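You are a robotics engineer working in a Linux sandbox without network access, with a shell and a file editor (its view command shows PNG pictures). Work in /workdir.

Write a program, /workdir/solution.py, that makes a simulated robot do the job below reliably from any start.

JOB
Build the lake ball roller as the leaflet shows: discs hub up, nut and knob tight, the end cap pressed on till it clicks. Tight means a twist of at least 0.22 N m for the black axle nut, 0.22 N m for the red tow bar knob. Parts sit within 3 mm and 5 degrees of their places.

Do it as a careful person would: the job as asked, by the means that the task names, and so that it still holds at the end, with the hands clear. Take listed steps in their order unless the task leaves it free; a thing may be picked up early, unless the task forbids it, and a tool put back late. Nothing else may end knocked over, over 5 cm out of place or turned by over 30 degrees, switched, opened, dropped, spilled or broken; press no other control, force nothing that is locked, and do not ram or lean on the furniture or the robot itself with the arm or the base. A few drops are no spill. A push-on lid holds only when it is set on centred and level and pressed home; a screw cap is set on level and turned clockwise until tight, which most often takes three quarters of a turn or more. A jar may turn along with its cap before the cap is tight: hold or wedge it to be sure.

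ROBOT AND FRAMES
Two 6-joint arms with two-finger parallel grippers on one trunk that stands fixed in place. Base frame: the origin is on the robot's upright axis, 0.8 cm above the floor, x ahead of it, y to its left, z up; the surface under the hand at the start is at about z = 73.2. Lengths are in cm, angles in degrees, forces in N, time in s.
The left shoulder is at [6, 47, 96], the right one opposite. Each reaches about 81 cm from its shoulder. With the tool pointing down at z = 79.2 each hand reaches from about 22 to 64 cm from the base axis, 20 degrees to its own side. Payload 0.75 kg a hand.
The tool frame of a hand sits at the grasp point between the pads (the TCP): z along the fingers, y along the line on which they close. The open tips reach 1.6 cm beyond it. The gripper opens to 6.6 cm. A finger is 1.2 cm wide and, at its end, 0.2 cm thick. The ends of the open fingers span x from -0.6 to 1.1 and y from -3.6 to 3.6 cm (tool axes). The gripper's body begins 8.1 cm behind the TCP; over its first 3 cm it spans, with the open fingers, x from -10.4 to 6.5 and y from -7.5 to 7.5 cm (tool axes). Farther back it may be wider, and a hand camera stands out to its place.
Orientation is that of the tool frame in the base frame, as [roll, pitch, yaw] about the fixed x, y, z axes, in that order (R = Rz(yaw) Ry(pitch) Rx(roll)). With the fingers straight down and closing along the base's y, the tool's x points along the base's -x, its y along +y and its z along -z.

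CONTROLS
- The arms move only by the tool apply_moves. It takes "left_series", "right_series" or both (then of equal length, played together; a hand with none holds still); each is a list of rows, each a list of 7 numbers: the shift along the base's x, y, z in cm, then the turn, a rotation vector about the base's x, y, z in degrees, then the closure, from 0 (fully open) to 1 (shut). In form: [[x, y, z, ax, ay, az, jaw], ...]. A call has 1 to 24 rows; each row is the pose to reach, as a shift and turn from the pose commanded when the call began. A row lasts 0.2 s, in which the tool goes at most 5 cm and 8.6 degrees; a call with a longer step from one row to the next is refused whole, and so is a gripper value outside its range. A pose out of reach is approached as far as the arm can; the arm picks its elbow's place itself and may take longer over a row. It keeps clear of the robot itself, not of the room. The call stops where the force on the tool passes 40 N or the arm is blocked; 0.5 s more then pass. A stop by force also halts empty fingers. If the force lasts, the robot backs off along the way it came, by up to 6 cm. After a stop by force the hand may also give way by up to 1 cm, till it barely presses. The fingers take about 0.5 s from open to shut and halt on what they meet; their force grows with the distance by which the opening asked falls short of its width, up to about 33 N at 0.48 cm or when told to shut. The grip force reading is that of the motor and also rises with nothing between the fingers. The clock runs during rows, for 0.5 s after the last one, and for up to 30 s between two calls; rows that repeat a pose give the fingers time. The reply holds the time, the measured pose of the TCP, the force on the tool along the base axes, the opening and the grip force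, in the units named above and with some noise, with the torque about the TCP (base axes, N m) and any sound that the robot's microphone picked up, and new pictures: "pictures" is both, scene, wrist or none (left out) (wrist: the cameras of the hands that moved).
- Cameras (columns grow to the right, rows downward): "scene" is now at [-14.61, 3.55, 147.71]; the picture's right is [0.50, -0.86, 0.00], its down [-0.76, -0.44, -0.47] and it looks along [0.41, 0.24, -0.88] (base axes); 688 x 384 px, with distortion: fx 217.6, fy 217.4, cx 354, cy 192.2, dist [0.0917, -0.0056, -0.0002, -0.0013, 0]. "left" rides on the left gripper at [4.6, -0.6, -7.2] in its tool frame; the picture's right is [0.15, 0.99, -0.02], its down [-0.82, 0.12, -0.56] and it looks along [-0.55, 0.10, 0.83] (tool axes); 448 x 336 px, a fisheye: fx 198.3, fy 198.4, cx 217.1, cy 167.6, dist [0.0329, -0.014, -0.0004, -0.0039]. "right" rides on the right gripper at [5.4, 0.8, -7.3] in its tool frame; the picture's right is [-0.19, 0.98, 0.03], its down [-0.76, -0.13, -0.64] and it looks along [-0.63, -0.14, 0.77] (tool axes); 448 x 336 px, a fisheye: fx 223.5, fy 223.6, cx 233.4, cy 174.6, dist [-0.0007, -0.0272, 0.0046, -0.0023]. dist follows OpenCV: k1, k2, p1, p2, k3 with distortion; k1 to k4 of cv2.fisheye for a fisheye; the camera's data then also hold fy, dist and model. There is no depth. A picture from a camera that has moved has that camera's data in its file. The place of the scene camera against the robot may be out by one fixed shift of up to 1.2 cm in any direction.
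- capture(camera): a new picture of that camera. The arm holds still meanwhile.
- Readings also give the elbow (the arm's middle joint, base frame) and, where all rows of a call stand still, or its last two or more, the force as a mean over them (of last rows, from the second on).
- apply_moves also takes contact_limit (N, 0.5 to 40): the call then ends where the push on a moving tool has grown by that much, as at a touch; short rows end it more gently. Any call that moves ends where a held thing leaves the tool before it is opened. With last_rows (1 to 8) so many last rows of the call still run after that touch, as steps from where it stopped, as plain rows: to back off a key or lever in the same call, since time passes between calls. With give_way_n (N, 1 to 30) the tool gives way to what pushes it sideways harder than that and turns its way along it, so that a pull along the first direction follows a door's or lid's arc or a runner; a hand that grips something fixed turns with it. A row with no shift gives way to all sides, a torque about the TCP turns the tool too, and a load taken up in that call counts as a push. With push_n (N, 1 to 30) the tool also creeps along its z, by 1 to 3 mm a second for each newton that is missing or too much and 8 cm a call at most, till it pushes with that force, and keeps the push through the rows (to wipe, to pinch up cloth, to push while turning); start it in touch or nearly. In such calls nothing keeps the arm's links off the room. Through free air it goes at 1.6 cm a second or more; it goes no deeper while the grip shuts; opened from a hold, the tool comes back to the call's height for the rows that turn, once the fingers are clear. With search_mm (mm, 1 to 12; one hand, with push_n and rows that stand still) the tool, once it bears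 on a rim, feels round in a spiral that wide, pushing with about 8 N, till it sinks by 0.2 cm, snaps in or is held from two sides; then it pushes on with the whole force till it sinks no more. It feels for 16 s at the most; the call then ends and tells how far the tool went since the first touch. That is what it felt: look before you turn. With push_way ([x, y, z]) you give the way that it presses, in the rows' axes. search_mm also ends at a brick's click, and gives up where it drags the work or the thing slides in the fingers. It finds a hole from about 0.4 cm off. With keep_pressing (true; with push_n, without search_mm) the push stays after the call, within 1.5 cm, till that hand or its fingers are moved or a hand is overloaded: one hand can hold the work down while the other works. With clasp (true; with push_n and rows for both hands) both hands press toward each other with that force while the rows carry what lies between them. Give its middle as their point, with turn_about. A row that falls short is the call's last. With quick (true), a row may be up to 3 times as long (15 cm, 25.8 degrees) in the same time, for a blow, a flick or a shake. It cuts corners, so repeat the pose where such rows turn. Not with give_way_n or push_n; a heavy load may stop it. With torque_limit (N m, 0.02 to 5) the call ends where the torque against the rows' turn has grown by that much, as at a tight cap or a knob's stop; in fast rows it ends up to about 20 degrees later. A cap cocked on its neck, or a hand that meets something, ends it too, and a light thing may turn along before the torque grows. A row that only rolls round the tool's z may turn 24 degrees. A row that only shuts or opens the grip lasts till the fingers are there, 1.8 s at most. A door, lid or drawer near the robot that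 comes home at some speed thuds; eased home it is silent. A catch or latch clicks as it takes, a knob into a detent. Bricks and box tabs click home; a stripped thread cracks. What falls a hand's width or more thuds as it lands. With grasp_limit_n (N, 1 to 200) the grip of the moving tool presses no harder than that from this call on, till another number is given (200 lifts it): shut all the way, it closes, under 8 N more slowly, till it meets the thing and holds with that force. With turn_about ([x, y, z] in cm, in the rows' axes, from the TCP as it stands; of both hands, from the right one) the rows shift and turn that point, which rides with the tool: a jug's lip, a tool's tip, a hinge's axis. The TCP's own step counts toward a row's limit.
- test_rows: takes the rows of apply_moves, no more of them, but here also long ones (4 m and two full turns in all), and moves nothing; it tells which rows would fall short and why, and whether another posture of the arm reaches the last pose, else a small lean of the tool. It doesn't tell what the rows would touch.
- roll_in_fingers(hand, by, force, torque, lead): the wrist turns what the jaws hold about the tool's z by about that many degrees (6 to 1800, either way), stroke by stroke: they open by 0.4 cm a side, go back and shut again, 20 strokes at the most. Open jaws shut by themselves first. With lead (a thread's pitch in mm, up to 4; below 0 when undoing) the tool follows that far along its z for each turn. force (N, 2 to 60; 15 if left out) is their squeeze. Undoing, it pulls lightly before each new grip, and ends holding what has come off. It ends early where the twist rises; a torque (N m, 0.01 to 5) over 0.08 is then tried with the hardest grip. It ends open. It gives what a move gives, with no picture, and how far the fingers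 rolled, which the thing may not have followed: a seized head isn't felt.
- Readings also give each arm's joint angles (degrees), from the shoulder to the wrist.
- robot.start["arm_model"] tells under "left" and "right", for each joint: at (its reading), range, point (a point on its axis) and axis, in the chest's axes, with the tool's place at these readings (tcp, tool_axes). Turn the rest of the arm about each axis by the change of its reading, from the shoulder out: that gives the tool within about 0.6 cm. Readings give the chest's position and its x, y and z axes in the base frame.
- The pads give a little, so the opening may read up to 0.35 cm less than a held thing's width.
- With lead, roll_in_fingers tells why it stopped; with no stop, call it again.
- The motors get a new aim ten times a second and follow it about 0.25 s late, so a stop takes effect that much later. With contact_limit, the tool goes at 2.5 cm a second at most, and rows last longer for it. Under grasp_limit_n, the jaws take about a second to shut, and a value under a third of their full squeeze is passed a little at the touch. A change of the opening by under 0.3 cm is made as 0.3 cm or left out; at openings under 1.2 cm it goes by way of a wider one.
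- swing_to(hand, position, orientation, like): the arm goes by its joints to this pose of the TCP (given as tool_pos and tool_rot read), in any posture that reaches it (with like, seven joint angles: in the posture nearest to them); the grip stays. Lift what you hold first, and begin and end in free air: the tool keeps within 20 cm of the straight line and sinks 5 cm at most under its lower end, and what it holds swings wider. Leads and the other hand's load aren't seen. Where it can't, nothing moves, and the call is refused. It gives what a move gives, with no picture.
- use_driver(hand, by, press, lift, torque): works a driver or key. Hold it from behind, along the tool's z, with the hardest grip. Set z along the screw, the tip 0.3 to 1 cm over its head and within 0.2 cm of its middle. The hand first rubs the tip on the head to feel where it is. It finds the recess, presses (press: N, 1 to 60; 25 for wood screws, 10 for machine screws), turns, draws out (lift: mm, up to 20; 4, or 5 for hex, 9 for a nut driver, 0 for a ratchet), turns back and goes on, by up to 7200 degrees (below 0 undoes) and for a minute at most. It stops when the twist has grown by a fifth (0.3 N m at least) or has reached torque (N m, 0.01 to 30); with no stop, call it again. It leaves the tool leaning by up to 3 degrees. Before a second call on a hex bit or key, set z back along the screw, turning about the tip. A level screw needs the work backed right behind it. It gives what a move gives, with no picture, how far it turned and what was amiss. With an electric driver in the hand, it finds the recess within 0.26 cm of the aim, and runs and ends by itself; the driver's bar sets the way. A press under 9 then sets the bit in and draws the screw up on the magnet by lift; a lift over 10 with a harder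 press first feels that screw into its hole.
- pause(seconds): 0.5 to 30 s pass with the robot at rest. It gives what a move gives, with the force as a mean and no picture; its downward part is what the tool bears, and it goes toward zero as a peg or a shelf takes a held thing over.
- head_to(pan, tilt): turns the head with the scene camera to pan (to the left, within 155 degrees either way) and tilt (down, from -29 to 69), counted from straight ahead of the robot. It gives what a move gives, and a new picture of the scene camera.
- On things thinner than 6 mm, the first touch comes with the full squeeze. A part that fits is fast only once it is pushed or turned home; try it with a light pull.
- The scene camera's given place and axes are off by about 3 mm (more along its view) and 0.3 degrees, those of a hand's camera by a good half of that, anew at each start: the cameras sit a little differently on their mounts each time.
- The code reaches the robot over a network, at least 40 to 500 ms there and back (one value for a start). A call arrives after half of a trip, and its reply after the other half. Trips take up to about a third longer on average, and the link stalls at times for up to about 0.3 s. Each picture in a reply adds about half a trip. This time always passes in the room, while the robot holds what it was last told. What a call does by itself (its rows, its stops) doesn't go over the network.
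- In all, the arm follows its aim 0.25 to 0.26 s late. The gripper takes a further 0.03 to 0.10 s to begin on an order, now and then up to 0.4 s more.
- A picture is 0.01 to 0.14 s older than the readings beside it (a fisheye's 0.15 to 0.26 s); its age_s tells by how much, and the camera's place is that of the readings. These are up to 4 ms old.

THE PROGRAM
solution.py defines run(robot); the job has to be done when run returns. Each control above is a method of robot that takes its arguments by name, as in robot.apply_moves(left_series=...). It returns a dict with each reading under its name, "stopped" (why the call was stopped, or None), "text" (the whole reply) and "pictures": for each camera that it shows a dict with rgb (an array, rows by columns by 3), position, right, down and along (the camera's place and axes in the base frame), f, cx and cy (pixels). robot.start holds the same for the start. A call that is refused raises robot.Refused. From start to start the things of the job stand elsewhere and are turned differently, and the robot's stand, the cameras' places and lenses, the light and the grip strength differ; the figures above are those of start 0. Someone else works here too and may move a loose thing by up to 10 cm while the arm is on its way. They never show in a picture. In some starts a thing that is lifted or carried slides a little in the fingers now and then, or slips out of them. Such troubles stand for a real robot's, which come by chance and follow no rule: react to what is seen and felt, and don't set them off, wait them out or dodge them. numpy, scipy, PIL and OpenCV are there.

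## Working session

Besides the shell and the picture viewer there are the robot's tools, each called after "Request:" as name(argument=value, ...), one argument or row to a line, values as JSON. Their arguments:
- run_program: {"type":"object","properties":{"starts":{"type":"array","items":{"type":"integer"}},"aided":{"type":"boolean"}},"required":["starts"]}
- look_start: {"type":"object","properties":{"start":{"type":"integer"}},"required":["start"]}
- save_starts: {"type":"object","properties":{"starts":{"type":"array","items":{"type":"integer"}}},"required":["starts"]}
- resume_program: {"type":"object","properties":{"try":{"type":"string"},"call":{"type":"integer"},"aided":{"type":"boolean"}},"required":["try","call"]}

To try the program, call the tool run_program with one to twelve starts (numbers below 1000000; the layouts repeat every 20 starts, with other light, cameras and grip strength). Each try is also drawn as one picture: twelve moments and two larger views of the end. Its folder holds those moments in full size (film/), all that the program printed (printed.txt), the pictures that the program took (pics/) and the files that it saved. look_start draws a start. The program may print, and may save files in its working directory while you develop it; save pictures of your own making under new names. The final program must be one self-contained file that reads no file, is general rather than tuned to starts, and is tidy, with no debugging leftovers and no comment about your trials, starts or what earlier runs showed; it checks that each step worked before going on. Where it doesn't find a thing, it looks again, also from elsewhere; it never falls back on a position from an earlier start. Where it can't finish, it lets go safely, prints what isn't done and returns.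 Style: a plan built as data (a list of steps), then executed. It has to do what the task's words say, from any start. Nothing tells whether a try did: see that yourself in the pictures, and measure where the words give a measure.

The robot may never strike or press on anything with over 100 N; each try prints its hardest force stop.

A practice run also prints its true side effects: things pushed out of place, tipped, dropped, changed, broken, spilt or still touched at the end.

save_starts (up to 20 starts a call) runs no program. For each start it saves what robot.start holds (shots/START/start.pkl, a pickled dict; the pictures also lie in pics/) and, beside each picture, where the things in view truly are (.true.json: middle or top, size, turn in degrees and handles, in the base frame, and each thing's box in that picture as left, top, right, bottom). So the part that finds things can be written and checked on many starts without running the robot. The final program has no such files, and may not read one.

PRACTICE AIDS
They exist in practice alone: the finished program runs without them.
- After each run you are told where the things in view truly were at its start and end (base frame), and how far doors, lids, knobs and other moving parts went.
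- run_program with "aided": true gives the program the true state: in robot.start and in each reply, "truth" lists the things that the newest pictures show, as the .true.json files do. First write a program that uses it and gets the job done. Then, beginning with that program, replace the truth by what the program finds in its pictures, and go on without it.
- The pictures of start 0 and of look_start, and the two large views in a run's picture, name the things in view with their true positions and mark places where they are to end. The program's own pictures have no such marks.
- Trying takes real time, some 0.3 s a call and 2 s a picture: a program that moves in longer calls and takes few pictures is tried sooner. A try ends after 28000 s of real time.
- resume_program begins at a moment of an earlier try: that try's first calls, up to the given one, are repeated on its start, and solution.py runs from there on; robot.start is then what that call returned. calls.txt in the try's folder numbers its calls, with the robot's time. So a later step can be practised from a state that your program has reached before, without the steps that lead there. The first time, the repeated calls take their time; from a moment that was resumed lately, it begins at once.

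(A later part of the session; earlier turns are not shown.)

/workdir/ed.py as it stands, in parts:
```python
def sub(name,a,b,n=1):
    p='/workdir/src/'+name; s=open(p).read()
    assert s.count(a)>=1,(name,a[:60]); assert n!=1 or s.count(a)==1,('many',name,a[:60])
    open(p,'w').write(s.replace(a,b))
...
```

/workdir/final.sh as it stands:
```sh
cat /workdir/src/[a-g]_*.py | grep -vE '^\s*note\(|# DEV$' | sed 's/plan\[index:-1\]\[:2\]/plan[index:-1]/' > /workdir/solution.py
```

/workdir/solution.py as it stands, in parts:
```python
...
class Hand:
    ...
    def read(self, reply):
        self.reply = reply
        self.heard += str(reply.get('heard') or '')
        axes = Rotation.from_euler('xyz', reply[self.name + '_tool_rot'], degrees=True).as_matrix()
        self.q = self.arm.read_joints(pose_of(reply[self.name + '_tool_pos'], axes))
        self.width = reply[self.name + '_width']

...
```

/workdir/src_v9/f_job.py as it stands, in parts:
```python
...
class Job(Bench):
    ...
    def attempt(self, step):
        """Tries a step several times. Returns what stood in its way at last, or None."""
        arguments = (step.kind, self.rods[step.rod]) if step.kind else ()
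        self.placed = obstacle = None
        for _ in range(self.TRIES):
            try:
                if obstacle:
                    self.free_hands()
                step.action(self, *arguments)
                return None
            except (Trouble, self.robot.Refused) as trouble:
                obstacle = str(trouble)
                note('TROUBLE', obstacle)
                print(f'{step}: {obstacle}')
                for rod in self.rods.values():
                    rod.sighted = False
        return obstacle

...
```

View /workdir/view/a.png

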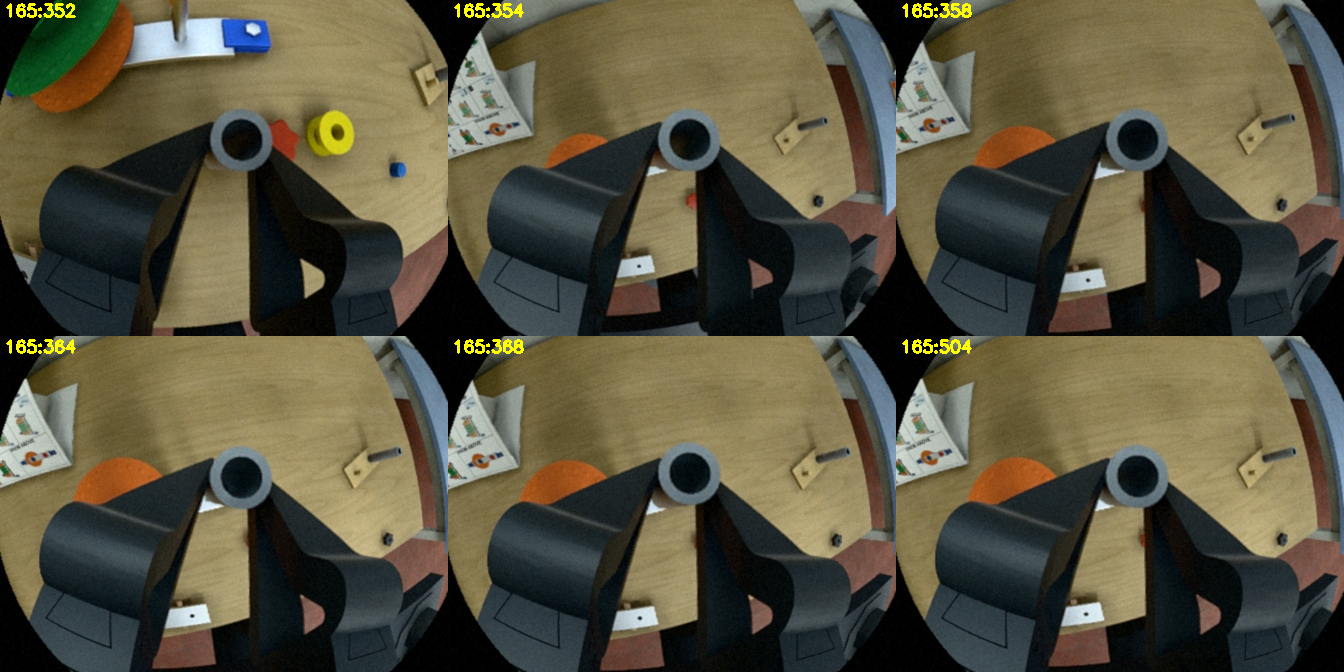

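```bash
cd /workdir && cp -r src src_v10 && sh final.sh && python3 lint.py; wc -l solution.py; grep -nE "note\(|DEV|checkpoint|truth|open\(|pickle|print\(" solution.py; cat src/a_geometry.py src/c_map.py
```

```text
never used {'_', '__str__', '__lt__'}
undefined {'trouble'}
adjust long 47
follow unused {'learnt'}
2051 solution.py
2004:                print(f'{step}: {obstacle}')
2015:                print(f'Stopped because {obstacle}. Not done:', '; '.join(map(str, plan[index:-1])))
2017:        print('The roller is built.')
"""Builds the lake ball roller as its leaflet shows.

The parts and the clamped frame are found by the head's and the hands' cameras, which also show how far
the arms truly stand from their readings. The left hand fits every part; the right one passes on what
the left cannot reach. PLAN, at the end of the file, lists the steps; each is checked and, if need be,
tried again.
"""
from copy import copy
from dataclasses import dataclass, field, replace
from itertools import product
from typing import Callable

import cv2
import numpy as np
from scipy.ndimage import map_coordinates
from scipy.sparse.csgraph import dijkstra
from scipy.spatial.transform import Rotation

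# ---------------------------------------------------------------------------------------------
# Geometry (cm and degrees; a pose is a 4 x 4 matrix)
# ---------------------------------------------------------------------------------------------

UP = np.array([0.0, 0.0, 1.0])
DEG = np.pi / 180


def rot_y(angle):
    c, s = np.cos(angle * DEG), np.sin(angle * DEG)
    return np.array([[c, 0, s], [0, 1, 0], [-s, 0, c]])


def rot_z(angle):
    c, s = np.cos(angle * DEG), np.sin(angle * DEG)
    return np.array([[c, -s, 0], [s, c, 0], [0, 0, 1]])


def rot(vector):
    return cv2.Rodrigues(np.asarray(vector, float) * DEG)[0]


def rot_vector(matrix):
    return Rotation.from_matrix(matrix).as_rotvec(degrees=True)


def pose_of(position, axes=np.eye(3)):
    pose = np.eye(4)
    pose[:3, :3], pose[:3, 3] = axes, position
    return pose


def shifted(pose, shift):
    return pose_of(pose[:3, 3] + shift, pose[:3, :3])


def turned(pose, vector, about):
    turn = rot(vector)
    return pose_of(about - turn @ about, turn) @ pose


def motion(start, end):
    """Shift and rotation vector from one pose to another."""
    return end[:3, 3] - start[:3, 3], rot_vector(end[:3, :3] @ start[:3, :3].T)


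def blend(start, end, share):
    shift, turn = motion(start, end)
    return pose_of(start[:3, 3] + shift * share, rot(turn * share) @ start[:3, :3])


def carry(pose, points):
    return np.asarray(points, float) @ pose[:3, :3].T + pose[:3, 3]


def unit(vectors):
    return vectors / (np.linalg.norm(vectors, axis=-1, keepdims=True) + 1e-12)


def wrap(angle, period=360):
    return (angle + period / 2) % period - period / 2


def heading(vector):
    return np.arctan2(vector[1], vector[0]) / DEG


def gap(a, b):
    """Distance in plan view."""
    return float(np.hypot(a[0] - b[0], a[1] - b[1]))


def leaning(azimuth, lean):
    """Tool axes with the fingers leaning from straight down toward an azimuth, camera on top."""
    return rot_z(azimuth) @ rot_y(180 - lean) @ rot_z(180)


def ring(radius, z, count=36):
    angles = np.arange(count) * 2 * np.pi / count
    return np.c_[radius * np.cos(angles), radius * np.sin(angles), np.full(count, float(z))]


def block(length, width, *heights):
    return np.array([[x * length / 2, y * width / 2, z] for z in heights for x in (-1, 1) for y in (-1, 1)])


class Arm:
    """Kinematics of one arm, as its motors read it and as the cameras show it to be."""

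    UPPER, FORE, TOOL, KINK = 30.594, 30.0, 20.0, 11.2
    LOW = np.array([-170, -95, 26, -168, 14, -170])
    HIGH = np.array([170, 69, 165, 168, 122, 170])
    # Spread of the unknown errors: joint offsets, sag per N m, tool shift and turn, base shift and turn.
    SPREAD = np.r_[[1.2] * 6, 0.4, 0.5, 1.0, 1.0, [0.35] * 3, 1.5, 1.5, 3.0, [0.5] * 3, [0.3] * 3]

    def __init__(self, name, shoulder):
        self.name, self.shoulder = name, np.asarray(shoulder, float)
        self.sense = -np.sign(self.shoulder[1])
        self.error = np.zeros(len(self.SPREAD))

    def chain(self, q):
        """Elbow, wrist, tool pose and joint axes at the joint angles q."""
        base = rot_z(self.sense * q[0])
        fore = base @ rot_y(q[1] + q[2])
        roll = fore @ rot_z(self.sense * q[3])
        tool = roll @ rot_y(q[4]) @ rot_z(self.sense * q[5])
        elbow = self.shoulder + base @ rot_y(q[1] + self.KINK)[:, 2] * self.UPPER
        wrist = elbow + fore[:, 2] * self.FORE
        axes = np.array([self.sense * UP, base[:, 1], base[:, 1], self.sense * fore[:, 2], roll[:, 1],
                         self.sense * tool[:, 2]])
        return elbow, wrist, pose_of(wrist + tool[:, 2] * self.TOOL, tool), axes

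    def read_pose(self, q):
        return self.chain(q)[2]

    def read_joints(self, pose):
        """Joint angles that read as this pose; the arm is stretched where it is out of reach."""
        way = pose[:3, 3] - pose[:3, 2] * self.TOOL - self.shoulder
        bend = np.arccos(np.clip((way @ way - self.UPPER ** 2 - self.FORE ** 2) / (2 * self.UPPER * self.FORE), -1, 1))
        upper = np.arctan2(np.hypot(*way[:2]), way[2]) \
            - np.arctan2(self.FORE * np.sin(bend), self.UPPER + self.FORE * np.cos(bend))
        m = (rot_z(heading(way)) @ rot_y((upper + bend) / DEG)).T @ pose[:3, :3]
        return np.array([self.sense * heading(way), upper / DEG - self.KINK, bend / DEG + self.KINK,
                         self.sense * heading(m[:, 2]), np.arccos(np.clip(m[2, 2], -1, 1)) / DEG,
                         self.sense * heading([-m[2, 0], m[2, 1]])])

    def levers(self, q):
        """Jacobian of the tool (cm and degrees a degree) and the weight's torque on each joint (N m)."""
        elbow, wrist, tool, axes = self.chain(q)
        joints = np.array([self.shoulder, self.shoulder, elbow, wrist, wrist, wrist])
        masses = np.array([(self.shoulder + elbow) / 2, (elbow + wrist) / 2, wrist + tool[:3, :3] @ [-0.8, 0, 7]])
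        borne = np.array([[.8, .8, .9], [.8, .8, .9], [0, .8, .9], [0, 0, .9], [0, 0, .9], [0, 0, .9]])
        arms = borne @ masses - borne.sum(1)[:, None] * joints
        torque = 0.0981 * (arms[:, 0] * axes[:, 1] - arms[:, 1] * axes[:, 0])
        return np.vstack([np.cross(axes, tool[:3, 3] - joints).T * DEG, axes.T]), torque

    def true_pose(self, q, torque=None):
        e = self.error
        torque = self.levers(q)[1] if torque is None else torque
        tool = self.read_pose(q + e[:6] + np.r_[0, e[6:10], 0] * torque) @ pose_of(e[10:13], rot(e[13:16]))
        turn = rot(e[19:])
        return pose_of(self.shoulder + e[16:19] - turn @ self.shoulder, turn) @ tool

    def sensitivity(self, q):
        """How the true pose shifts and turns with each of the errors."""
        jacobian, torque = self.levers(q)
        tool, none, eye = self.read_pose(q), np.zeros((3, 3)), np.eye(3)
        swing = np.cross(eye, tool[:3, 3] - self.shoulder).T * DEG
        return np.hstack([jacobian, (jacobian * torque)[:, 1:5],
                          np.block([[tool[:3, :3], none, eye, swing], [none, tool[:3, :3], none, eye]])])

    def joints(self, pose, spare=0.0):
        """Joint readings at which the tool truly has this pose, or None where it cannot."""
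        aim = pose
        for _ in range(3):
            q = self.read_joints(aim)
            if q[2] < self.KINK + 1:
                return None
            aim = aim @ np.linalg.inv(self.true_pose(q)) @ pose
        q = self.read_joints(aim)
        return q if np.all((q > self.LOW + spare) & (q < self.HIGH - spare)) else None


# ---------------------------------------------------------------------------------------------
# The map: where things stand, adjusted together with the errors of the arms and cameras
# ---------------------------------------------------------------------------------------------

@dataclass(eq=False)
class Thing:
    """A thing on the table, as all pictures together show it."""
    kind: Kind
    place: np.ndarray           # x and y of its foot
    yaw: float
    rest: float                 # height of its foot over the table
    there: bool = True
    credit: float = 0.0         # summed quality of its sightings
    misses: int = 0
    nearest: float = 1e3        # distance of the closest sighting


class Map:
    """The pictures of the table and the things found in them."""

    SCENE_SPREAD = np.array([0.7, 0.7, 0.7, 0.3, 0.3, 0.3])
    VIEW_SPREAD = np.array([0.07, 0.07, 0.07, 0.15, 0.15, 0.15])
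    TABLE = 74.0

    def __init__(self, arms):
        self.arms, self.views, self.things = arms, [], []
        self.table, self.scene_error = self.TABLE, np.zeros(6)

    def pose(self, thing):
        return pose_of([*thing.place, self.table + thing.rest], rot_z(thing.yaw))

    def middle(self, thing):
        return carry(self.pose(thing), thing.kind.middle)

    def place_view(self, view):
        if view.arm:
            view.pose = view.arm.true_pose(view.q, view.torque) @ view.mount
        else:
            shift, turn = self.scene_error[:3], rot(self.scene_error[3:])
            view.pose = pose_of(view.given[:3, 3] + shift, turn @ view.given[:3, :3])

    def present(self, kind):
        """The things of a kind that are believed to be on the table, fallen or not, the surest first."""
        things = [t for t in self.things if t.there and t.kind.name == kind.name]
        return sorted(things, key=lambda t: t.misses - t.credit)

    def move(self, thing, pose):
        """Notes that a thing is known to stand elsewhere now."""
        thing.there = False
        self.things.append(Thing(thing.kind, pose[:2, 3], heading(pose[:, 0]), thing.rest, credit=3, nearest=16))

    def add(self, view, kinds, work):
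        """Takes a picture into the map, but for what is seen within the blocks of the work."""
        self.place_view(view)
        view.sort_colours(self.table)
        settled = sum(v.arm is view.arm and len(v.sightings) > 3 for v in self.views) >= 3
        self.views.append(view)
        if view.arm and not settled:
            self.anchor(view)
        expected = [(t.kind, self.pose(t)) for t in self.things if t.there and self.faces(view, t)]
        sightings = [s for s in view.find(kinds, self.table, expected) if not self.on_frame(s.kind, s.pose[:2, 3])]
        if work:
            sightings = [s for s in sightings
                         if distances(np.linspace(carry(s.pose, s.kind.middle), view.eye, 60), work).min() > 0]
        shown = self.match(view, sightings, 1.2 if settled else 2.0, True)
        for thing, sighting in shown.items():
            thing.credit, thing.misses = thing.credit + sighting.quality, 0
            distance = np.linalg.norm(self.middle(thing) - view.eye)
            if distance < 1.2 * thing.nearest:
                thing.kind, thing.yaw, thing.nearest = sighting.kind, heading(sighting.pose[:, 0]), distance
        self.adjust()
        self.weed(view, shown)
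        self.views[-1] = view.without_pixels()

    def weed(self, view, shown):
        """Strikes off things in whose place the pictures show bare wood, the frame or something else."""
        for thing in [t for t in self.things if t.there and t not in shown]:
            thing.credit -= sum(s.quality for other, s in shown.items() if gap(other.place, thing.place) < 1.3)
            if self.faces(view, thing) and self.shows_bare(view, thing):
                thing.misses += 1
                thing.there = thing.misses < min(2, thing.credit)
        for thing in self.things:
            thing.there = thing.there and not self.on_frame(thing.kind, thing.place) and not self.doubles(thing)

    def doubles(self, thing):
        """Whether a surer thing stands in the same place."""
        return any(t.there and t.credit > thing.credit and gap(t.place, thing.place) < 1.3 for t in self.things)

    def anchor(self, view):
        """Ties a picture from a barely known arm to the things that cannot be mistaken."""
        for kinds, gate in (((ORANGE, GREEN, KNOB, BOBBIN, BAR), 6.0), (KINDS, 2.5)):
            self.match(view, view.find(kinds, self.table), gate, False)
            self.adjust()

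    def match(self, view, sightings, gate, extend):
        shown = {}
        for sighting in sorted(sightings, key=lambda s: -s.quality):
            known = [t for t in self.present(sighting.kind) if t not in shown]
            thing = min(known, key=lambda t: gap(t.place, sighting.pose[:, 3]), default=None)
            if thing is None or gap(thing.place, sighting.pose[:, 3]) > gate:
                if not extend:
                    continue
                kind, pose = sighting.kind, sighting.pose
                thing = Thing(kind, pose[:2, 3].copy(), heading(pose[:, 0]), kind.rest)
                self.things.append(thing)
            shown[thing] = sighting
        view.sightings = [[thing, sighting.pixel, 1.0] for thing, sighting in shown.items()]
        return shown

    def shows_bare(self, view, thing):
        """Whether the picture shows plain wood where the thing should be."""
        middle = self.middle(thing)
        pixels = view.project(middle + 0.6 * (carry(self.pose(thing), thing.kind.body) - middle))
        return view.inside(pixels).all() and view.sample(view.wood, pixels).mean() > 0.85

    def faces(self, view, thing):
        middle = self.middle(thing)
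        return gap(middle, view.eye) < 1.5 * (view.eye[2] - self.table) and view.inside(view.project(middle))

    def frame(self):
        """Pose of the clamped frame, x pointing from the tow bar to the axle; None until it is found."""
        clamps = self.present(CLAMP)
        pairs = [(a, b) for a, b in product(clamps, clamps)
                 if a.place[1] > b.place[1] and abs(gap(a.place, b.place) - CLAMP_SPAN) < 1.2]
        if not pairs:
            return None
        a, b = max(pairs, key=lambda pair: min(t.credit for t in pair))
        return pose_of([*(a.place + b.place) / 2, self.table], rot_z(heading(a.place - b.place)))

    def on_frame(self, kind, place):
        frame = self.frame()
        if frame is None or kind is CLAMP:
            return False
        along, across = (place - frame[:2, 3]) @ frame[:2, :2]
        return abs(along) < CLAMP_SPAN / 2 + 2 and abs(across) < 1.8

    def adjust(self, rounds=3):
        """Bundle adjustment of the arms' errors, the scene camera, the table's height and the things' places."""
        size = len(Arm.SPREAD)
        first = {arm: i * size for i, arm in enumerate(self.arms)}
        scene = len(self.arms) * size
        table = scene + 6
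        column = {thing: table + 1 + 2 * i for i, thing in enumerate(self.things)}
        places = np.zeros(2 * len(column))
        stiffness = np.r_[np.tile(Arm.SPREAD, len(self.arms)), self.SCENE_SPREAD, 1.0, places + 50] ** -2.0
        for _ in range(rounds):
            state = np.hstack([*(arm.error for arm in self.arms), self.scene_error, self.table - self.TABLE, places])
            normal, pull, terms = np.diag(stiffness), -stiffness * state, []
            for view in self.views:
                if not view.sightings:
                    continue
                points = np.array([self.middle(thing) for thing, _, _ in view.sightings])
                pixels = view.project(points)
                miss = (np.array([pixel for _, pixel, _ in view.sightings]) - pixels).ravel()
                slopes = np.stack([view.project(points + 1e-3 * way) - pixels for way in np.eye(3)], 2) * 1e3
                arms = points - (view.tool[:3, 3] if view.arm else view.eye)
                by_pose = np.concatenate([-slopes, np.cross(slopes, arms[:, None]) * DEG], 2).reshape(-1, 6)
                rows = np.zeros((len(miss), len(state)))
                if view.arm:
                    rows[:, first[view.arm]:first[view.arm] + size] = by_pose @ view.sensitivity
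                else:
                    rows[:, scene:table] = by_pose
                rows[:, table] = slopes[:, :, 2].ravel()
                for i, (thing, _, _) in enumerate(view.sightings):
                    rows[2 * i:2 * i + 2, column[thing]:column[thing] + 2] = slopes[i, :, :2]
                blur = 0.3 ** 2 + (0.04 * np.linalg.norm(slopes, axis=(1, 2))) ** 2
                noise = np.repeat(blur / [weight for _, _, weight in view.sightings], 2)
                trust = np.linalg.inv(np.diag(noise) + by_pose * self.VIEW_SPREAD ** 2 @ by_pose.T)
                normal += rows.T @ trust @ rows
                pull += rows.T @ trust @ miss
                terms.append((view, rows, trust, miss, noise, blur))
            change = np.linalg.solve(normal, pull)
            for arm in self.arms:
                arm.error += change[first[arm]:first[arm] + size]
            self.scene_error += change[scene:table]
            self.table += change[table]
            for thing, at in column.items():
                thing.place = thing.place + change[at:at + 2]
            for view in self.views:
                self.place_view(view)
            for view, rows, trust, miss, noise, blur in terms:
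                left = (noise * (trust @ (miss - rows @ change))).reshape(-1, 2)
                for entry, error in zip(view.sightings, (left ** 2).sum(1) / blur):
                    entry[2] = 1 / (1 + error / 5)
```

```bash
cd /workdir && cat > tmp_b.py <<'E'
from ed import sub
sub('f_job.py','except (Trouble, self.robot.Refused) as trouble:','except (Trouble, self.robot.Refused, ValueError, cv2.error) as trouble:')
E
python3 tmp_b.py && sh final.sh && python3 -c "import ast;ast.parse(open('solution.py').read())" && awk 'length>120' solution.py | wc -l && md5sum solution.py && cp solution.py final_v10.py; grep -nE "#" solution.py | grep -v "# ----" | cut -c1-150
```

```text
0
c0629f77f8e1e0ca04f8d2f1e678cdd0  solution.py
20:# Geometry (cm and degrees; a pose is a 4 x 4 matrix)
111:    # Spread of the unknown errors: joint offsets, sag per N m, tool shift and turn, base shift and turn.
183:# Vision: outlines of known shapes are fitted to the pictures
194:    body: np.ndarray            # corners of the convex piece that shows in its colour
195:    face: tuple = ()            # contours that show from close above
196:    span: float = 0.0           # width at which the fingers take it
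197:    grip: float = 0.0           # height of the fingertips on it
198:    period: float = 0.0         # turn that brings it onto itself, where it is not round
199:    rest: float = 0.0           # height of the stand that it starts on
200:    pivot: float = 1.2          # height at which it is held to be tipped
201:    tilt: float = 0.0           # how far it has fallen over, toward its x
202:    rises_to: 'Kind' = None     # how it is after it has been tipped back once
273:    scale: float                # apparent size over the known one
274:    support: float              # share of the outline that lies on an edge
276:    rim: np.ndarray = None      # its outline in the picture
416:        for side in (-1, 1):    # what is overexposed glares beyond its edge
618:# The map: where things stand, adjusted together with the errors of the arms and cameras
625:    place: np.ndarray           # x and y of its foot
627:    rest: float                 # height of its foot over the table
629:    credit: float = 0.0         # summed quality of its sightings
631:    nearest: float = 1e3        # distance of the closest sighting
804:# Keeping clear: the hand and arm as points, the room as upright blocks
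813:EFFORT = np.array([0.9, 0.9, 0.65, 0.35, 0.4, 0.25])     # cm that a degree of each joint moves the hand
815:HAND_BODY = np.vstack([lattice((-3.3, 3.6), (-7.7, 7.7), (-10.2, -7.7)),       # rail
816:                       lattice((-11.5, -3.3), (-2.6, 2.6), (-14, -9.6)),       # bracket
817:                       lattice((3.6, 7.2), (-2.8, 2.8), (-10.5, -7.2))])       # camera
847:    LINKS = np.r_[[4.5] * 8, 3.8, [2.6] * 4, 3.5, 4.3, 4.3, [3.7] * 6]      # radii from the upper arm to the hand
946:# Moving a hand
965:        self.lost = None        # kind of the part that has just slipped out
966:        self.way_out = None     # pose to go straight back to from a tight place
967:        self.way = np.ones(6)   # sense in which each joint went last
1152:# The bench: looking round, picking up and putting down
1155:SHOULDER = 22.5                 # height at which the rods narrow to their threaded tips
1157:CAP_DEPTH = 0.85                # how far the tip goes into the cap
1158:THREAD, PITCH = 0.75, 0.125     # way of a nut from the start of its thread to its seat, and in one turn
1159:DETOUR = 130                    # cost of a grasp that only serves to put the part elsewhere
1160:# Cost of each lean of a grasp; at the first, the hand's camera looks down along the part.
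1164:OUTLOOKS = {                    # x, y, azimuth and lean of the survey's pictures
1176:    along: float                # its place on the frame
1178:    stack: list = field(default_factory=list)       # its parts, each with the height of its foot
1181:    flats: float = 0.0          # azimuth at which the fingers take its nut
1182:    pad: np.ndarray = None      # point of the tool that is on its axis while turning or pressing
1195:    pose: np.ndarray            # in the tool's frame
1196:    width: float                # of the fingers on it
1197:    home: tuple = None          # place, height of the stand and azimuth at which it was taken
1198:    bank: float = 0.0           # sideways tilt at which it is carried, to reach farther
1244:    final: bool = False         # whether the part can be fitted, or a fallen one raised, as it is then held
1304:        self.upset = set()      # names of the parts that may have fallen over
1305:        self.missed = []        # places and azimuths at which nothing was got hold of
1306:        self.awkward = {}       # by kind and lean: the extra cost of fitting a part that is held so
1503:        beneath = 0.5 * (kind is BAR and thing.rest > 0)    # on its stand, the thin bar can be taken deeper
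1510:        resting = np.clip(miss[2], 0, max(0.4 - kind.grip, beneath))    # the tips may be on the table or the stand
1671:# Fitting the parts
1689:        self.placed = None      # the rod on which the part of the present step already is
1957:        middle = self.on_rod(rod, level + kind.height) - 0.35 * rot_z(azimuth)[:, 0]    # leaning tips bear ahead
2021:# The leaflet's steps
```

Request:
run_program(
  starts=[172,173,174,175,176,177,178,179,180,181],
  aided=false,
)

```text
start 172: the program ran to its end; ended at 1928 s after 646 calls; force stops 0; side effects: none; picture: runs/052_start172/film.png
truly, at the start (base frame, cm): white bush middle [42.1, -5.4, 73.7], turned 145.0 degrees; orange disc middle [28.8, 41.3, 73.9], turned 123.0 degrees; black spacer middle [30.6, 4.1, 74.4], turned 109.0 degrees; green disc middle [55.5, 9.8, 73.9], turned -118.0 degrees; black spacer middle [48.8, -20.0, 74.4], turned 144.0 degrees; green disc middle [39.9, 59.6, 73.9], turned -136.0 degrees; black spacer middle [52.1, -9.5, 74.4], turned 116.0 degrees; green disc middle [25.5, 55.3, 73.9], turned -60.0 degrees; black spacer middle [28.2, -18.5, 74.4], turned 166.0 degrees; orange disc middle [52.7, 44.1, 73.9], turned -154.0 degrees; white bush middle [26.5, -4.4, 73.7], turned 73.0 degrees; grey sleeve middle [33.8, -7.0, 78.9], turned -169.0 degrees; yellow rope bobbin middle [38.0, 18.9, 74.3], turned -175.0 degrees; grey sleeve middle [36.8, -10.9, 78.9], turned 4.0 degrees; side bar middle [31.4, 15.4, 75.1], turned 89.0 degrees; black axle nut middle [36.7, -19.8, 74.1], turned -170.0 degrees
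truly, at the end (base frame, cm): orange disc middle [44.1, 24.0, 75.9], turned 19.0 degrees; green disc middle [44.1, 24.0, 88.9], turned -141.0 degrees; green disc middle [44.1, 24.0, 80.3], turned 144.0 degrees; green disc middle [44.0, 23.9, 84.6], turned 171.0 degrees; orange disc middle [44.1, 24.0, 93.3], turned -94.0 degrees; grey sleeve middle [44.9, 14.7, 78.7], turned -54.0 degrees; yellow rope bobbin middle [44.9, 14.7, 84.7], turned -147.0 degrees; grey sleeve middle [45.0, 14.8, 90.7], turned 29.0 degrees; side bar middle [44.6, 19.3, 96.0], turned -84.0 degrees; black axle nut middle [44.0, 24.0, 97.4], turned 108.0 degrees; red tow bar knob middle [44.9, 14.8, 97.4], turned -149.0 degrees; blue end cap middle [44.0, 24.0, 99.5], turned 129.0 degrees
The roller is built.

start 173: the program ran to its end; ended at 2025 s after 598 calls; force stops 0; side effects: none; picture: runs/052_start173/film.png
truly, at the start (base frame, cm): white bush middle [54.1, -2.3, 75.0], turned 59.0 degrees; orange disc middle [27.9, 53.3, 75.3], turned 51.0 degrees; black spacer middle [62.3, -1.8, 75.7], turned 21.0 degrees; green disc middle [26.8, 74.5, 75.3], turned -42.0 degrees; black spacer middle [53.0, -17.3, 75.7], turned -81.0 degrees; green disc middle [42.4, 52.4, 75.3], turned -86.0 degrees; black spacer middle [35.7, 1.6, 75.7], turned 115.0 degrees; green disc middle [43.1, 72.6, 75.3], turned 23.0 degrees; black spacer middle [27.5, -2.6, 75.7], turned 4.0 degrees; orange disc middle [53.5, 7.1, 75.3], turned -123.0 degrees; white bush middle [48.7, -0.9, 75.0], turned 14.0 degrees; grey sleeve middle [42.3, -8.8, 80.2], turned 130.0 degrees; yellow rope bobbin middle [29.1, 13.1, 75.6], turned 115.0 degrees; grey sleeve middle [44.9, -14.3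, 80.2], turned 175.0 degrees; side bar middle [30.7, 28.3, 76.4], turned 89.0 degrees; black axle nut middle [36.1, 23.4, 75.5], turned 28.0 degrees
truly, at the end (base frame, cm): orange disc middle [43.7, 34.4, 77.2], turned -65.0 degrees; green disc middle [43.7, 34.4, 85.9], turned 171.0 degrees; green disc middle [43.7, 34.5, 90.2], turned 43.0 degrees; green disc middle [43.7, 34.5, 81.6], turned -81.0 degrees; orange disc middle [43.8, 34.5, 94.6], turned -105.0 degrees; grey sleeve middle [44.1, 25.2, 80.0], turned -108.0 degrees; yellow rope bobbin middle [44.1, 25.2, 86.0], turned 72.0 degrees; grey sleeve middle [44.1, 25.3, 92.0], turned -87.0 degrees; side bar middle [43.9, 29.8, 97.3], turned -87.0 degrees; black axle nut middle [43.7, 34.5, 98.8], turned 1.0 degrees; red tow bar knob middle [44.1, 25.3, 98.8], turned 161.0 degrees; blue end cap middle [43.7, 34.5, 100.8], turned -133.0 degrees
The roller is built.

start 174: the program ran to its end; ended at 1963 s after 707 calls; force stops 0; side effects: none; picture: runs/052_start174/film.png
truly, at the start (base frame, cm): white bush middle [39.3, 10.7, 75.6], turned -109.0 degrees; orange disc middle [35.9, 68.7, 75.8], turned -85.0 degrees; black spacer middle [51.7, 28.3, 76.3], turned -90.0 degrees; green disc middle [29.6, 50.5, 75.8], turned 75.0 degrees; black spacer middle [32.4, -0.8, 76.3], turned 160.0 degrees; green disc middle [46.5, 48.5, 75.8], turned 141.0 degrees; black spacer middle [28.3, -21.3, 76.3], turned -25.0 degrees; green disc middle [50.3, 62.8, 75.8], turned -162.0 degrees; black spacer middle [25.7, 0.3, 76.3], turned -54.0 degrees; orange disc middle [54.7, -0.3, 75.8], turned -78.0 degrees; white bush middle [25.7, 6.9, 75.6], turned -10.0 degrees; grey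 sleeve middle [43.2, -9.2, 80.8], turned -6.0 degrees; yellow rope bobbin middle [35.6, 19.3, 76.2], turned 94.0 degrees; grey sleeve middle [44.5, -15.0, 80.8], turned -29.0 degrees; side bar middle [27.7, 32.1, 77.0], turned -85.0 degrees; black axle nut middle [52.9, 15.8, 76.0], turned -155.0 degrees
truly, at the end (base frame, cm): orange disc middle [44.9, 31.8, 77.8], turned 163.0 degrees; green disc middle [45.0, 31.8, 82.1], turned -28.0 degrees; green disc middle [44.9, 31.8, 90.8], turned -103.0 degrees; green disc middle [45.0, 31.8, 86.5], turned 101.0 degrees; orange disc middle [44.9, 31.8, 95.1], turned -10.0 degrees; grey sleeve middle [44.9, 22.6, 80.6], turned 71.0 degrees; yellow rope bobbin middle [44.8, 22.7, 86.6], turned 83.0 degrees; grey sleeve middle [44.7, 22.7, 92.6], turned 73.0 degrees; side bar middle [44.9, 27.1, 97.9], turned 89.0 degrees; black axle nut middle [45.0, 31.8, 99.3], turned -120.0 degrees; red tow bar knob middle [44.8, 22.6, 99.3], turned 40.0 degrees; blue end cap middle [45.0, 31.8, 101.4], turned -104.0 degrees
The roller is built.

start 175: the program ran to its end; ended at 1755 s after 580 calls; force stops 0; side effects: none; picture: runs/052_start175/film.png
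truly, at the start (base frame, cm): white bush middle [41.3, 28.0, 74.8], turned 10.0 degrees; orange disc middle [31.4, 59.6, 75.0], turned 14.0 degrees; black spacer middle [33.3, 2.4, 75.5], turned 166.0 degrees; green disc middle [47.6, 77.1, 75.0], turned -94.0 degrees; black spacer middle [40.6, 16.0, 75.5], turned -24.0 degrees; green disc middle [64.8, 40.0, 75.0], turned -11.0 degrees; black spacer middle [63.1, 19.0, 75.5], turned -79.0 degrees; green disc middle [33.6, 72.6, 75.0], turned 139.0 degrees; black spacer middle [36.6, -5.7, 75.5], turned -88.0 degrees; orange disc middle [58.9, 58.3, 75.0], turned 107.0 degrees; white bush middle [55.1, 19.8, 74.8], turned 73.0 degrees; grey sleeve middle [50.3, 3.7, 80.0], turned 25.0 degrees; yellow rope bobbin middle [56.0, -10.5, 75.4], turned 64.0 degrees; grey sleeve middle [53.2, 0.7, 80.0], turned -109.0 degrees; side bar middle [36.1, 41.9, 76.2], turned 137.0 degrees; black axle nut middle [41.3, -10.3, 75.2], turned -88.0 degrees
truly, at the end (base frame, cm): orange disc middle [50.3, 43.9, 77.0], turned -83.0 degrees; green disc middle [50.2, 43.9, 85.7], turned -172.0 degrees; green disc middle [50.3, 43.9, 90.0], turned 28.0 degrees; green disc middle [50.3, 43.9, 81.3], turned 66.0 degrees; orange disc middle [50.4, 43.9, 94.3], turned 174.0 degrees; grey sleeve middle [51.3, 34.8, 79.8], turned 103.0 degrees; yellow rope bobbin middle [51.3, 34.9, 85.8], turned -95.0 degrees; grey sleeve middle [51.3, 34.8, 91.8], turned -31.0 degrees; side bar middle [50.9, 39.3, 97.1], turned 96.0 degrees; black axle nut middle [50.3, 43.9, 98.5], turned -41.0 degrees; red tow bar knob middle [51.3, 34.8, 98.5], turned -131.0 degrees; blue end cap middle [50.3, 43.9, 100.6], turned -152.0 degrees
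The roller is built.

start 176: the program ran to its end; ended at 1810 s after 591 calls; force stops 0; side effects: none; picture: runs/052_start176/film.png
truly, at the start (base frame, cm): white bush middle [32.4, -19.5, 74.9], turned -37.0 degrees; orange disc middle [58.3, 72.8, 75.2], turned -110.0 degrees; black spacer middle [59.2, 29.0, 75.7], turned 4.0 degrees; green disc middle [51.7, 54.2, 75.2], turned -120.0 degrees; black spacer middle [30.0, -8.0, 75.7], turned -98.0 degrees; green disc middle [62.1, 16.7, 75.2], turned 0.0 degrees; black spacer middle [40.2, 3.9, 75.7], turned 154.0 degrees; green disc middle [42.7, 76.2, 75.2], turned 33.0 degrees; black spacer middle [39.9, 12.5, 75.7], turned 142.0 degrees; orange disc middle [38.6, 53.2, 75.2], turned 166.0 degrees; white bush middle [46.4, 1.3, 74.9], turned 112.0 degrees; grey sleeve middle [55.3, -7.0, 80.1], turned -37.0 degrees; yellow rope bobbin middle [43.1, 18.4, 75.5], turned -57.0 degrees; grey sleeve middle [56.9, -12.8, 80.1], turned 136.0 degrees; side bar middle [41.3, 34.4, 76.3], turned 75.0 degrees; black axle nut middle [28.5, 13.1, 75.4], turned -96.0 degrees
truly, at the end (base frame, cm): orange disc middle [51.6, 35.8, 94.5], turned -167.0 degrees; green disc middle [51.5, 35.8, 81.5], turned -22.0 degrees; green disc middle [51.5, 35.7, 85.8], turned 2.0 degrees; green disc middle [51.6, 35.7, 90.2], turned -96.0 degrees; black spacer middle [51.6, 35.7, 79.3], turned 123.0 degrees; orange disc middle [51.6, 35.7, 77.2], turned -36.0 degrees; grey sleeve middle [50.8, 26.5, 79.9], turned 52.0 degrees; yellow rope bobbin middle [50.8, 26.6, 85.9], turned -41.0 degrees; grey sleeve middle [50.9, 26.6, 91.9], turned -2.0 degrees; side bar middle [51.2, 31.1, 97.2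], turned -95.0 degrees; black axle nut middle [51.6, 35.7, 98.7], turned 68.0 degrees; red tow bar knob middle [50.8, 26.6, 98.7], turned 49.0 degrees; blue end cap middle [51.6, 35.7, 100.8], turned -13.0 degrees
screw on black axle nut (axle): the black axle nut has shifted in the fingers
The roller is built.

start 177: the program ran to its end; ended at 1799 s after 602 calls; force stops 0; side effects: none; picture: runs/052_start177/film.png
truly, at the start (base frame, cm): white bush middle [24.9, -14.9, 74.6], turned -129.0 degrees; orange disc middle [55.9, 68.8, 74.8], turned 125.0 degrees; black spacer middle [60.0, 6.5, 75.3], turned -31.0 degrees; green disc middle [36.6, 58.2, 74.8], turned -129.0 degrees; black spacer middle [27.9, 25.2, 75.3], turned -167.0 degrees; green disc middle [55.3, 47.8, 74.8], turned -9.0 degrees; black spacer middle [27.1, 7.5, 75.3], turned 142.0 degrees; green disc middle [32.6, 76.7, 74.8], turned -59.0 degrees; black spacer middle [48.5, 35.2, 75.3], turned -172.0 degrees; orange disc middle [65.8, 25.3, 74.8], turned -33.0 degrees; white bush middle [43.3, 21.7, 74.6], turned -65.0 degrees; grey sleeve middle [37.6, 4.4, 79.8], turned 134.0 degrees; yellow rope bobbin middle [58.1, 33.8, 75.2], turned 156.0 degrees; grey sleeve middle [34.1, -1.8, 79.8], turned 47.0 degrees; side bar middle [24.8, 38.4, 76.0], turned -99.0 degrees; black axle nut middle [34.8, -10.6, 75.0], turned -163.0 degrees
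truly, at the end (base frame, cm): orange disc middle [44.5, 44.0, 76.8], turned 12.0 degrees; green disc middle [44.6, 44.1, 81.2], turned 17.0 degrees; green disc middle [44.6, 44.0, 89.8], turned 53.0 degrees; green disc middle [44.5, 44.1, 85.5], turned 157.0 degrees; orange disc middle [44.6, 44.0, 94.2], turned -85.0 degrees; grey sleeve middle [44.3, 34.8, 79.6], turned -58.0 degrees; yellow rope bobbin middle [44.2, 34.9, 85.6], turned 175.0 degrees; grey sleeve middle [44.4, 34.8, 91.6], turned -139.0 degrees; side bar middle [44.4, 39.4, 96.9], turned -91.0 degrees; black axle nut middle [44.5, 44.1, 98.3], turned -39.0 degrees; red tow bar knob middle [44.3, 34.9, 98.3], turned 172.0 degrees; blue end cap middle [44.5, 44.1, 100.4], turned 10.0 degrees; bar rest middle [25.0, 38.2, 74.8], turned -102.0 degrees
The roller is built.

start 178: the program ran to its end; ended at 1730 s after 604 calls; force stops 0; side effects: none; picture: runs/052_start178/film.png
truly, at the start (base frame, cm): white bush middle [35.6, -13.3, 74.2], turned -101.0 degrees; orange disc middle [35.3, 46.5, 74.4], turned 112.0 degrees; black spacer middle [57.4, 37.9, 74.9], turned -99.0 degrees; green disc middle [47.2, 71.4, 74.4], turned 167.0 degrees; black spacer middle [29.2, 24.9, 74.9], turned -22.0 degrees; green disc middle [63.6, 8.6, 74.4], turned -144.0 degrees; black spacer middle [40.5, -4.5, 74.9], turned -74.0 degrees; green disc middle [33.6, 67.0, 74.4], turned 14.0 degrees; black spacer middle [52.7, -20.0, 74.9], turned -60.0 degrees; orange disc middle [54.0, 52.5, 74.4], turned 63.0 degrees; white bush middle [40.4, 19.8, 74.2], turned -144.0 degrees; grey sleeve middle [57.6, -7.7, 79.4], turned -110.0 degrees; yellow rope bobbin middle [43.7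, 5.3, 74.8], turned -61.0 degrees; grey sleeve middle [56.0, -12.4, 79.4], turned 63.0 degrees; side bar middle [34.3, 30.6, 75.6], turned -76.0 degrees; black axle nut middle [33.8, 11.2, 74.6], turned 28.0 degrees
truly, at the end (base frame, cm): orange disc middle [51.4, 33.8, 93.7], turned -70.0 degrees; green disc middle [51.5, 33.8, 85.1], turned 102.0 degrees; green disc middle [51.4, 33.8, 89.4], turned -105.0 degrees; green disc middle [51.5, 33.8, 80.7], turned -89.0 degrees; orange disc middle [51.4, 33.8, 76.4], turned -25.0 degrees; grey sleeve middle [51.6, 24.6, 91.2], turned 114.0 degrees; yellow rope bobbin middle [51.7, 24.6, 85.2], turned -9.0 degrees; grey sleeve middle [51.7, 24.6, 79.2], turned -94.0 degrees; side bar middle [51.6, 29.1, 96.5], turned 92.0 degrees; black axle nut middle [51.4, 33.8, 97.9], turned -59.0 degrees; red tow bar knob middle [51.7, 24.6, 97.9], turned -143.0 degrees; blue end cap middle [51.4, 33.8, 100.0], turned -103.0 degrees
The roller is built.

start 179: the program ran to its end; ended at 1325 s after 350 calls; force stops 0; side effects: none; picture: runs/052_start179/film.png
truly, at the start (base frame, cm): white bush middle [60.9, -31.5, 74.2], turned 51.0 degrees; orange disc middle [37.0, 33.6, 74.4], turned -156.0 degrees; black spacer middle [45.7, -25.5, 74.9], turned 132.0 degrees; green disc middle [56.2, 61.3, 74.4], turned -62.0 degrees; black spacer middle [35.9, 0.0, 74.9], turned -146.0 degrees; green disc middle [52.5, 41.4, 74.4], turned 16.0 degrees; black spacer middle [66.3, 11.1, 74.9], turned -179.0 degrees; green disc middle [37.1, 64.7, 74.4], turned 7.0 degrees; black spacer middle [46.0, 2.1, 74.9], turned -158.0 degrees; orange disc middle [62.6, 26.1, 74.4], turned -146.0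 degrees; white bush middle [38.6, -9.1, 74.2], turned 109.0 degrees; grey sleeve middle [63.4, -19.2, 79.4], turned -153.0 degrees; yellow rope bobbin middle [46.5, -16.3, 74.8], turned -138.0 degrees; grey sleeve middle [64.8, -22.1, 79.4], turned 119.0 degrees; side bar middle [35.6, 18.9, 75.6], turned 107.0 degrees; black axle nut middle [47.7, -4.8, 74.6], turned -102.0 degrees
truly, at the end (base frame, cm): white bush middle [60.9, -31.5, 74.2], turned 51.0 degrees; orange disc middle [54.5, 22.7, 76.4], turned 156.0 degrees; green disc middle [54.6, 22.6, 85.1], turned -134.0 degrees; green disc middle [54.5, 22.7, 80.7], turned -44.0 degrees; black spacer middle [66.3, 11.1, 74.9], turned -179.0 degrees; green disc middle [54.6, 22.6, 89.4], turned -114.0 degrees; orange disc middle [66.1, 30.8, 74.4], turned -148.0 degrees; grey sleeve middle [35.8, 2.0, 78.4], turned 13.0 degrees; yellow rope bobbin middle [46.5, -16.3, 74.8], turned -138.0 degrees; grey sleeve middle [64.8, -22.1, 79.4], turned 119.0 degrees; side bar middle [35.6, 18.9, 75.6], turned 107.0 degrees; black axle nut middle [47.7, -4.8, 74.6], turned -102.0 degrees; red tow bar knob middle [41.1, -15.8, 74.6], turned -102.0 degrees; blue end cap middle [42.8, 14.3, 74.4], turned -101.0 degrees
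thread black spacer (axle): the black spacer is out of reach
thread black spacer (axle): the black spacer is out of reach
thread black spacer (axle): the black spacer is out of reach
thread black spacer (axle): the black spacer is out of reach
thread black spacer (axle): the black spacer is out of reach
thread black spacer (axle): the black spacer is out of reach
Stopped because the black spacer is out of reach. Not done: thread black spacer (axle); thread orange disc (axle); thread white bush (axle); thread grey sleeve (tow bar); thread yellow bobbin (tow bar); thread grey sleeve (tow bar); bridge side bar (axle); screw on black axle nut (axle); screw on red tow bar knob (tow bar); press on blue end cap (axle)

start 180: the program ran to its end; ended at 1751 s after 590 calls; force stops 0; side effects: none; picture: runs/052_start180/film.png
truly, at the start (base frame, cm): white bush middle [32.1, 7.5, 73.8], turned -108.0 degrees; orange disc middle [60.6, 11.9, 74.0], turned -178.0 degrees; black spacer middle [46.5, 15.7, 74.5], turned 45.0 degrees; green disc middle [42.6, 46.4, 74.0], turned 113.0 degrees; black spacer middle [32.2, -23.7, 74.5], turned -16.0 degrees; green disc middle [67.6, 66.0, 74.0], turned -74.0 degrees; black spacer middle [47.9, 28.0, 74.5], turned -131.0 degrees; green disc middle [47.9, 66.4, 74.0], turned 120.0 degrees; black spacer middle [60.9, -7.1, 74.5], turned 88.0 degrees; orange disc middle [59.9, 49.7, 74.0], turned -176.0 degrees; white bush middle [41.2, -8.2, 73.8], turned -14.0 degrees; grey sleeve middle [48.2, -1.9, 79.0], turned -124.0 degrees; yellow rope bobbin middle [40.3, -13.4, 74.4], turned -43.0 degrees; grey sleeve middle [47.2, -7.4, 79.0], turned 139.0 degrees; side bar middle [38.9, 19.6, 75.2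], turned -66.0 degrees; black axle nut middle [32.1, 2.7, 74.2], turned 33.0 degrees
truly, at the end (base frame, cm): orange disc middle [54.5, 29.7, 93.3], turned 173.0 degrees; green disc middle [54.5, 29.7, 80.3], turned 38.0 degrees; green disc middle [54.5, 29.6, 89.0], turned -46.0 degrees; green disc middle [54.5, 29.6, 84.6], turned 37.0 degrees; orange disc middle [54.5, 29.6, 76.0], turned 98.0 degrees; grey sleeve middle [53.5, 20.5, 78.8], turned 4.0 degrees; yellow rope bobbin middle [53.5, 20.4, 84.7], turned 49.0 degrees; grey sleeve middle [53.5, 20.5, 90.7], turned -154.0 degrees; side bar middle [54.0, 25.0, 96.1], turned 84.0 degrees; black axle nut middle [54.5, 29.6, 97.5], turned 180.0 degrees; red tow bar knob middle [53.4, 20.5, 97.5], turned 35.0 degrees; blue end cap middle [54.5, 29.6, 99.6], turned 134.0 degrees
The roller is built.

start 181: the program ran to its end; ended at 2007 s after 631 calls; force stops 0; side effects: none; picture: runs/052_start181/film.png
truly, at the start (base frame, cm): white bush middle [38.5, 7.5, 74.2], turned 26.0 degrees; orange disc middle [40.6, 56.4, 74.4], turned -177.0 degrees; black spacer middle [34.7, -7.2, 74.9], turned 73.0 degrees; green disc middle [29.9, 35.2, 74.4], turned 31.0 degrees; black spacer middle [27.3, -4.9, 74.9], turned 151.0 degrees; green disc middle [51.1, 33.1, 74.4], turned -165.0 degrees; black spacer middle [61.3, -19.7, 74.9], turned 171.0 degrees; green disc middle [54.9, 8.2, 74.4], turned 21.0 degrees; black spacer middle [29.5, 22.2, 74.9], turned 93.0 degrees; orange disc middle [22.7, 54.8, 74.4], turned 177.0 degrees; white bush middle [36.5, 16.4, 74.2], turned -54.0 degrees; grey sleeve middle [42.3, -15.5, 79.4], turned 58.0 degrees; yellow rope bobbin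 middle [53.8, -4.4, 74.8], turned 149.0 degrees; grey sleeve middle [43.2, -19.0, 79.4], turned -13.0 degrees; side bar middle [25.8, 11.2, 75.6], turned 101.0 degrees; black axle nut middle [33.1, -14.6, 74.6], turned -156.0 degrees
truly, at the end (base frame, cm): orange disc middle [42.0, 20.8, 76.4], turned 58.0 degrees; green disc middle [42.1, 20.7, 85.1], turned -168.0 degrees; black spacer middle [42.1, 20.8, 82.9], turned -106.0 degrees; green disc middle [42.1, 20.7, 89.4], turned -107.0 degrees; green disc middle [42.1, 20.8, 80.8], turned -75.0 degrees; orange disc middle [42.1, 20.8, 93.8], turned 3.0 degrees; grey sleeve middle [43.0, 11.6, 79.2], turned 115.0 degrees; yellow rope bobbin middle [43.0, 11.7, 85.2], turned -162.0 degrees; grey sleeve middle [43.0, 11.6, 91.2], turned 102.0 degrees; side bar middle [42.5, 16.1, 96.5], turned -84.0 degrees; black axle nut middle [42.1, 20.8, 97.9], turned -82.0 degrees; red tow bar knob middle [43.0, 11.6, 97.9], turned -94.0 degrees; blue end cap middle [42.1, 20.8, 100.0], turned 6.0 degrees
bridge side bar (axle): the side bar slipped out of the fingers
The roller is built.
```

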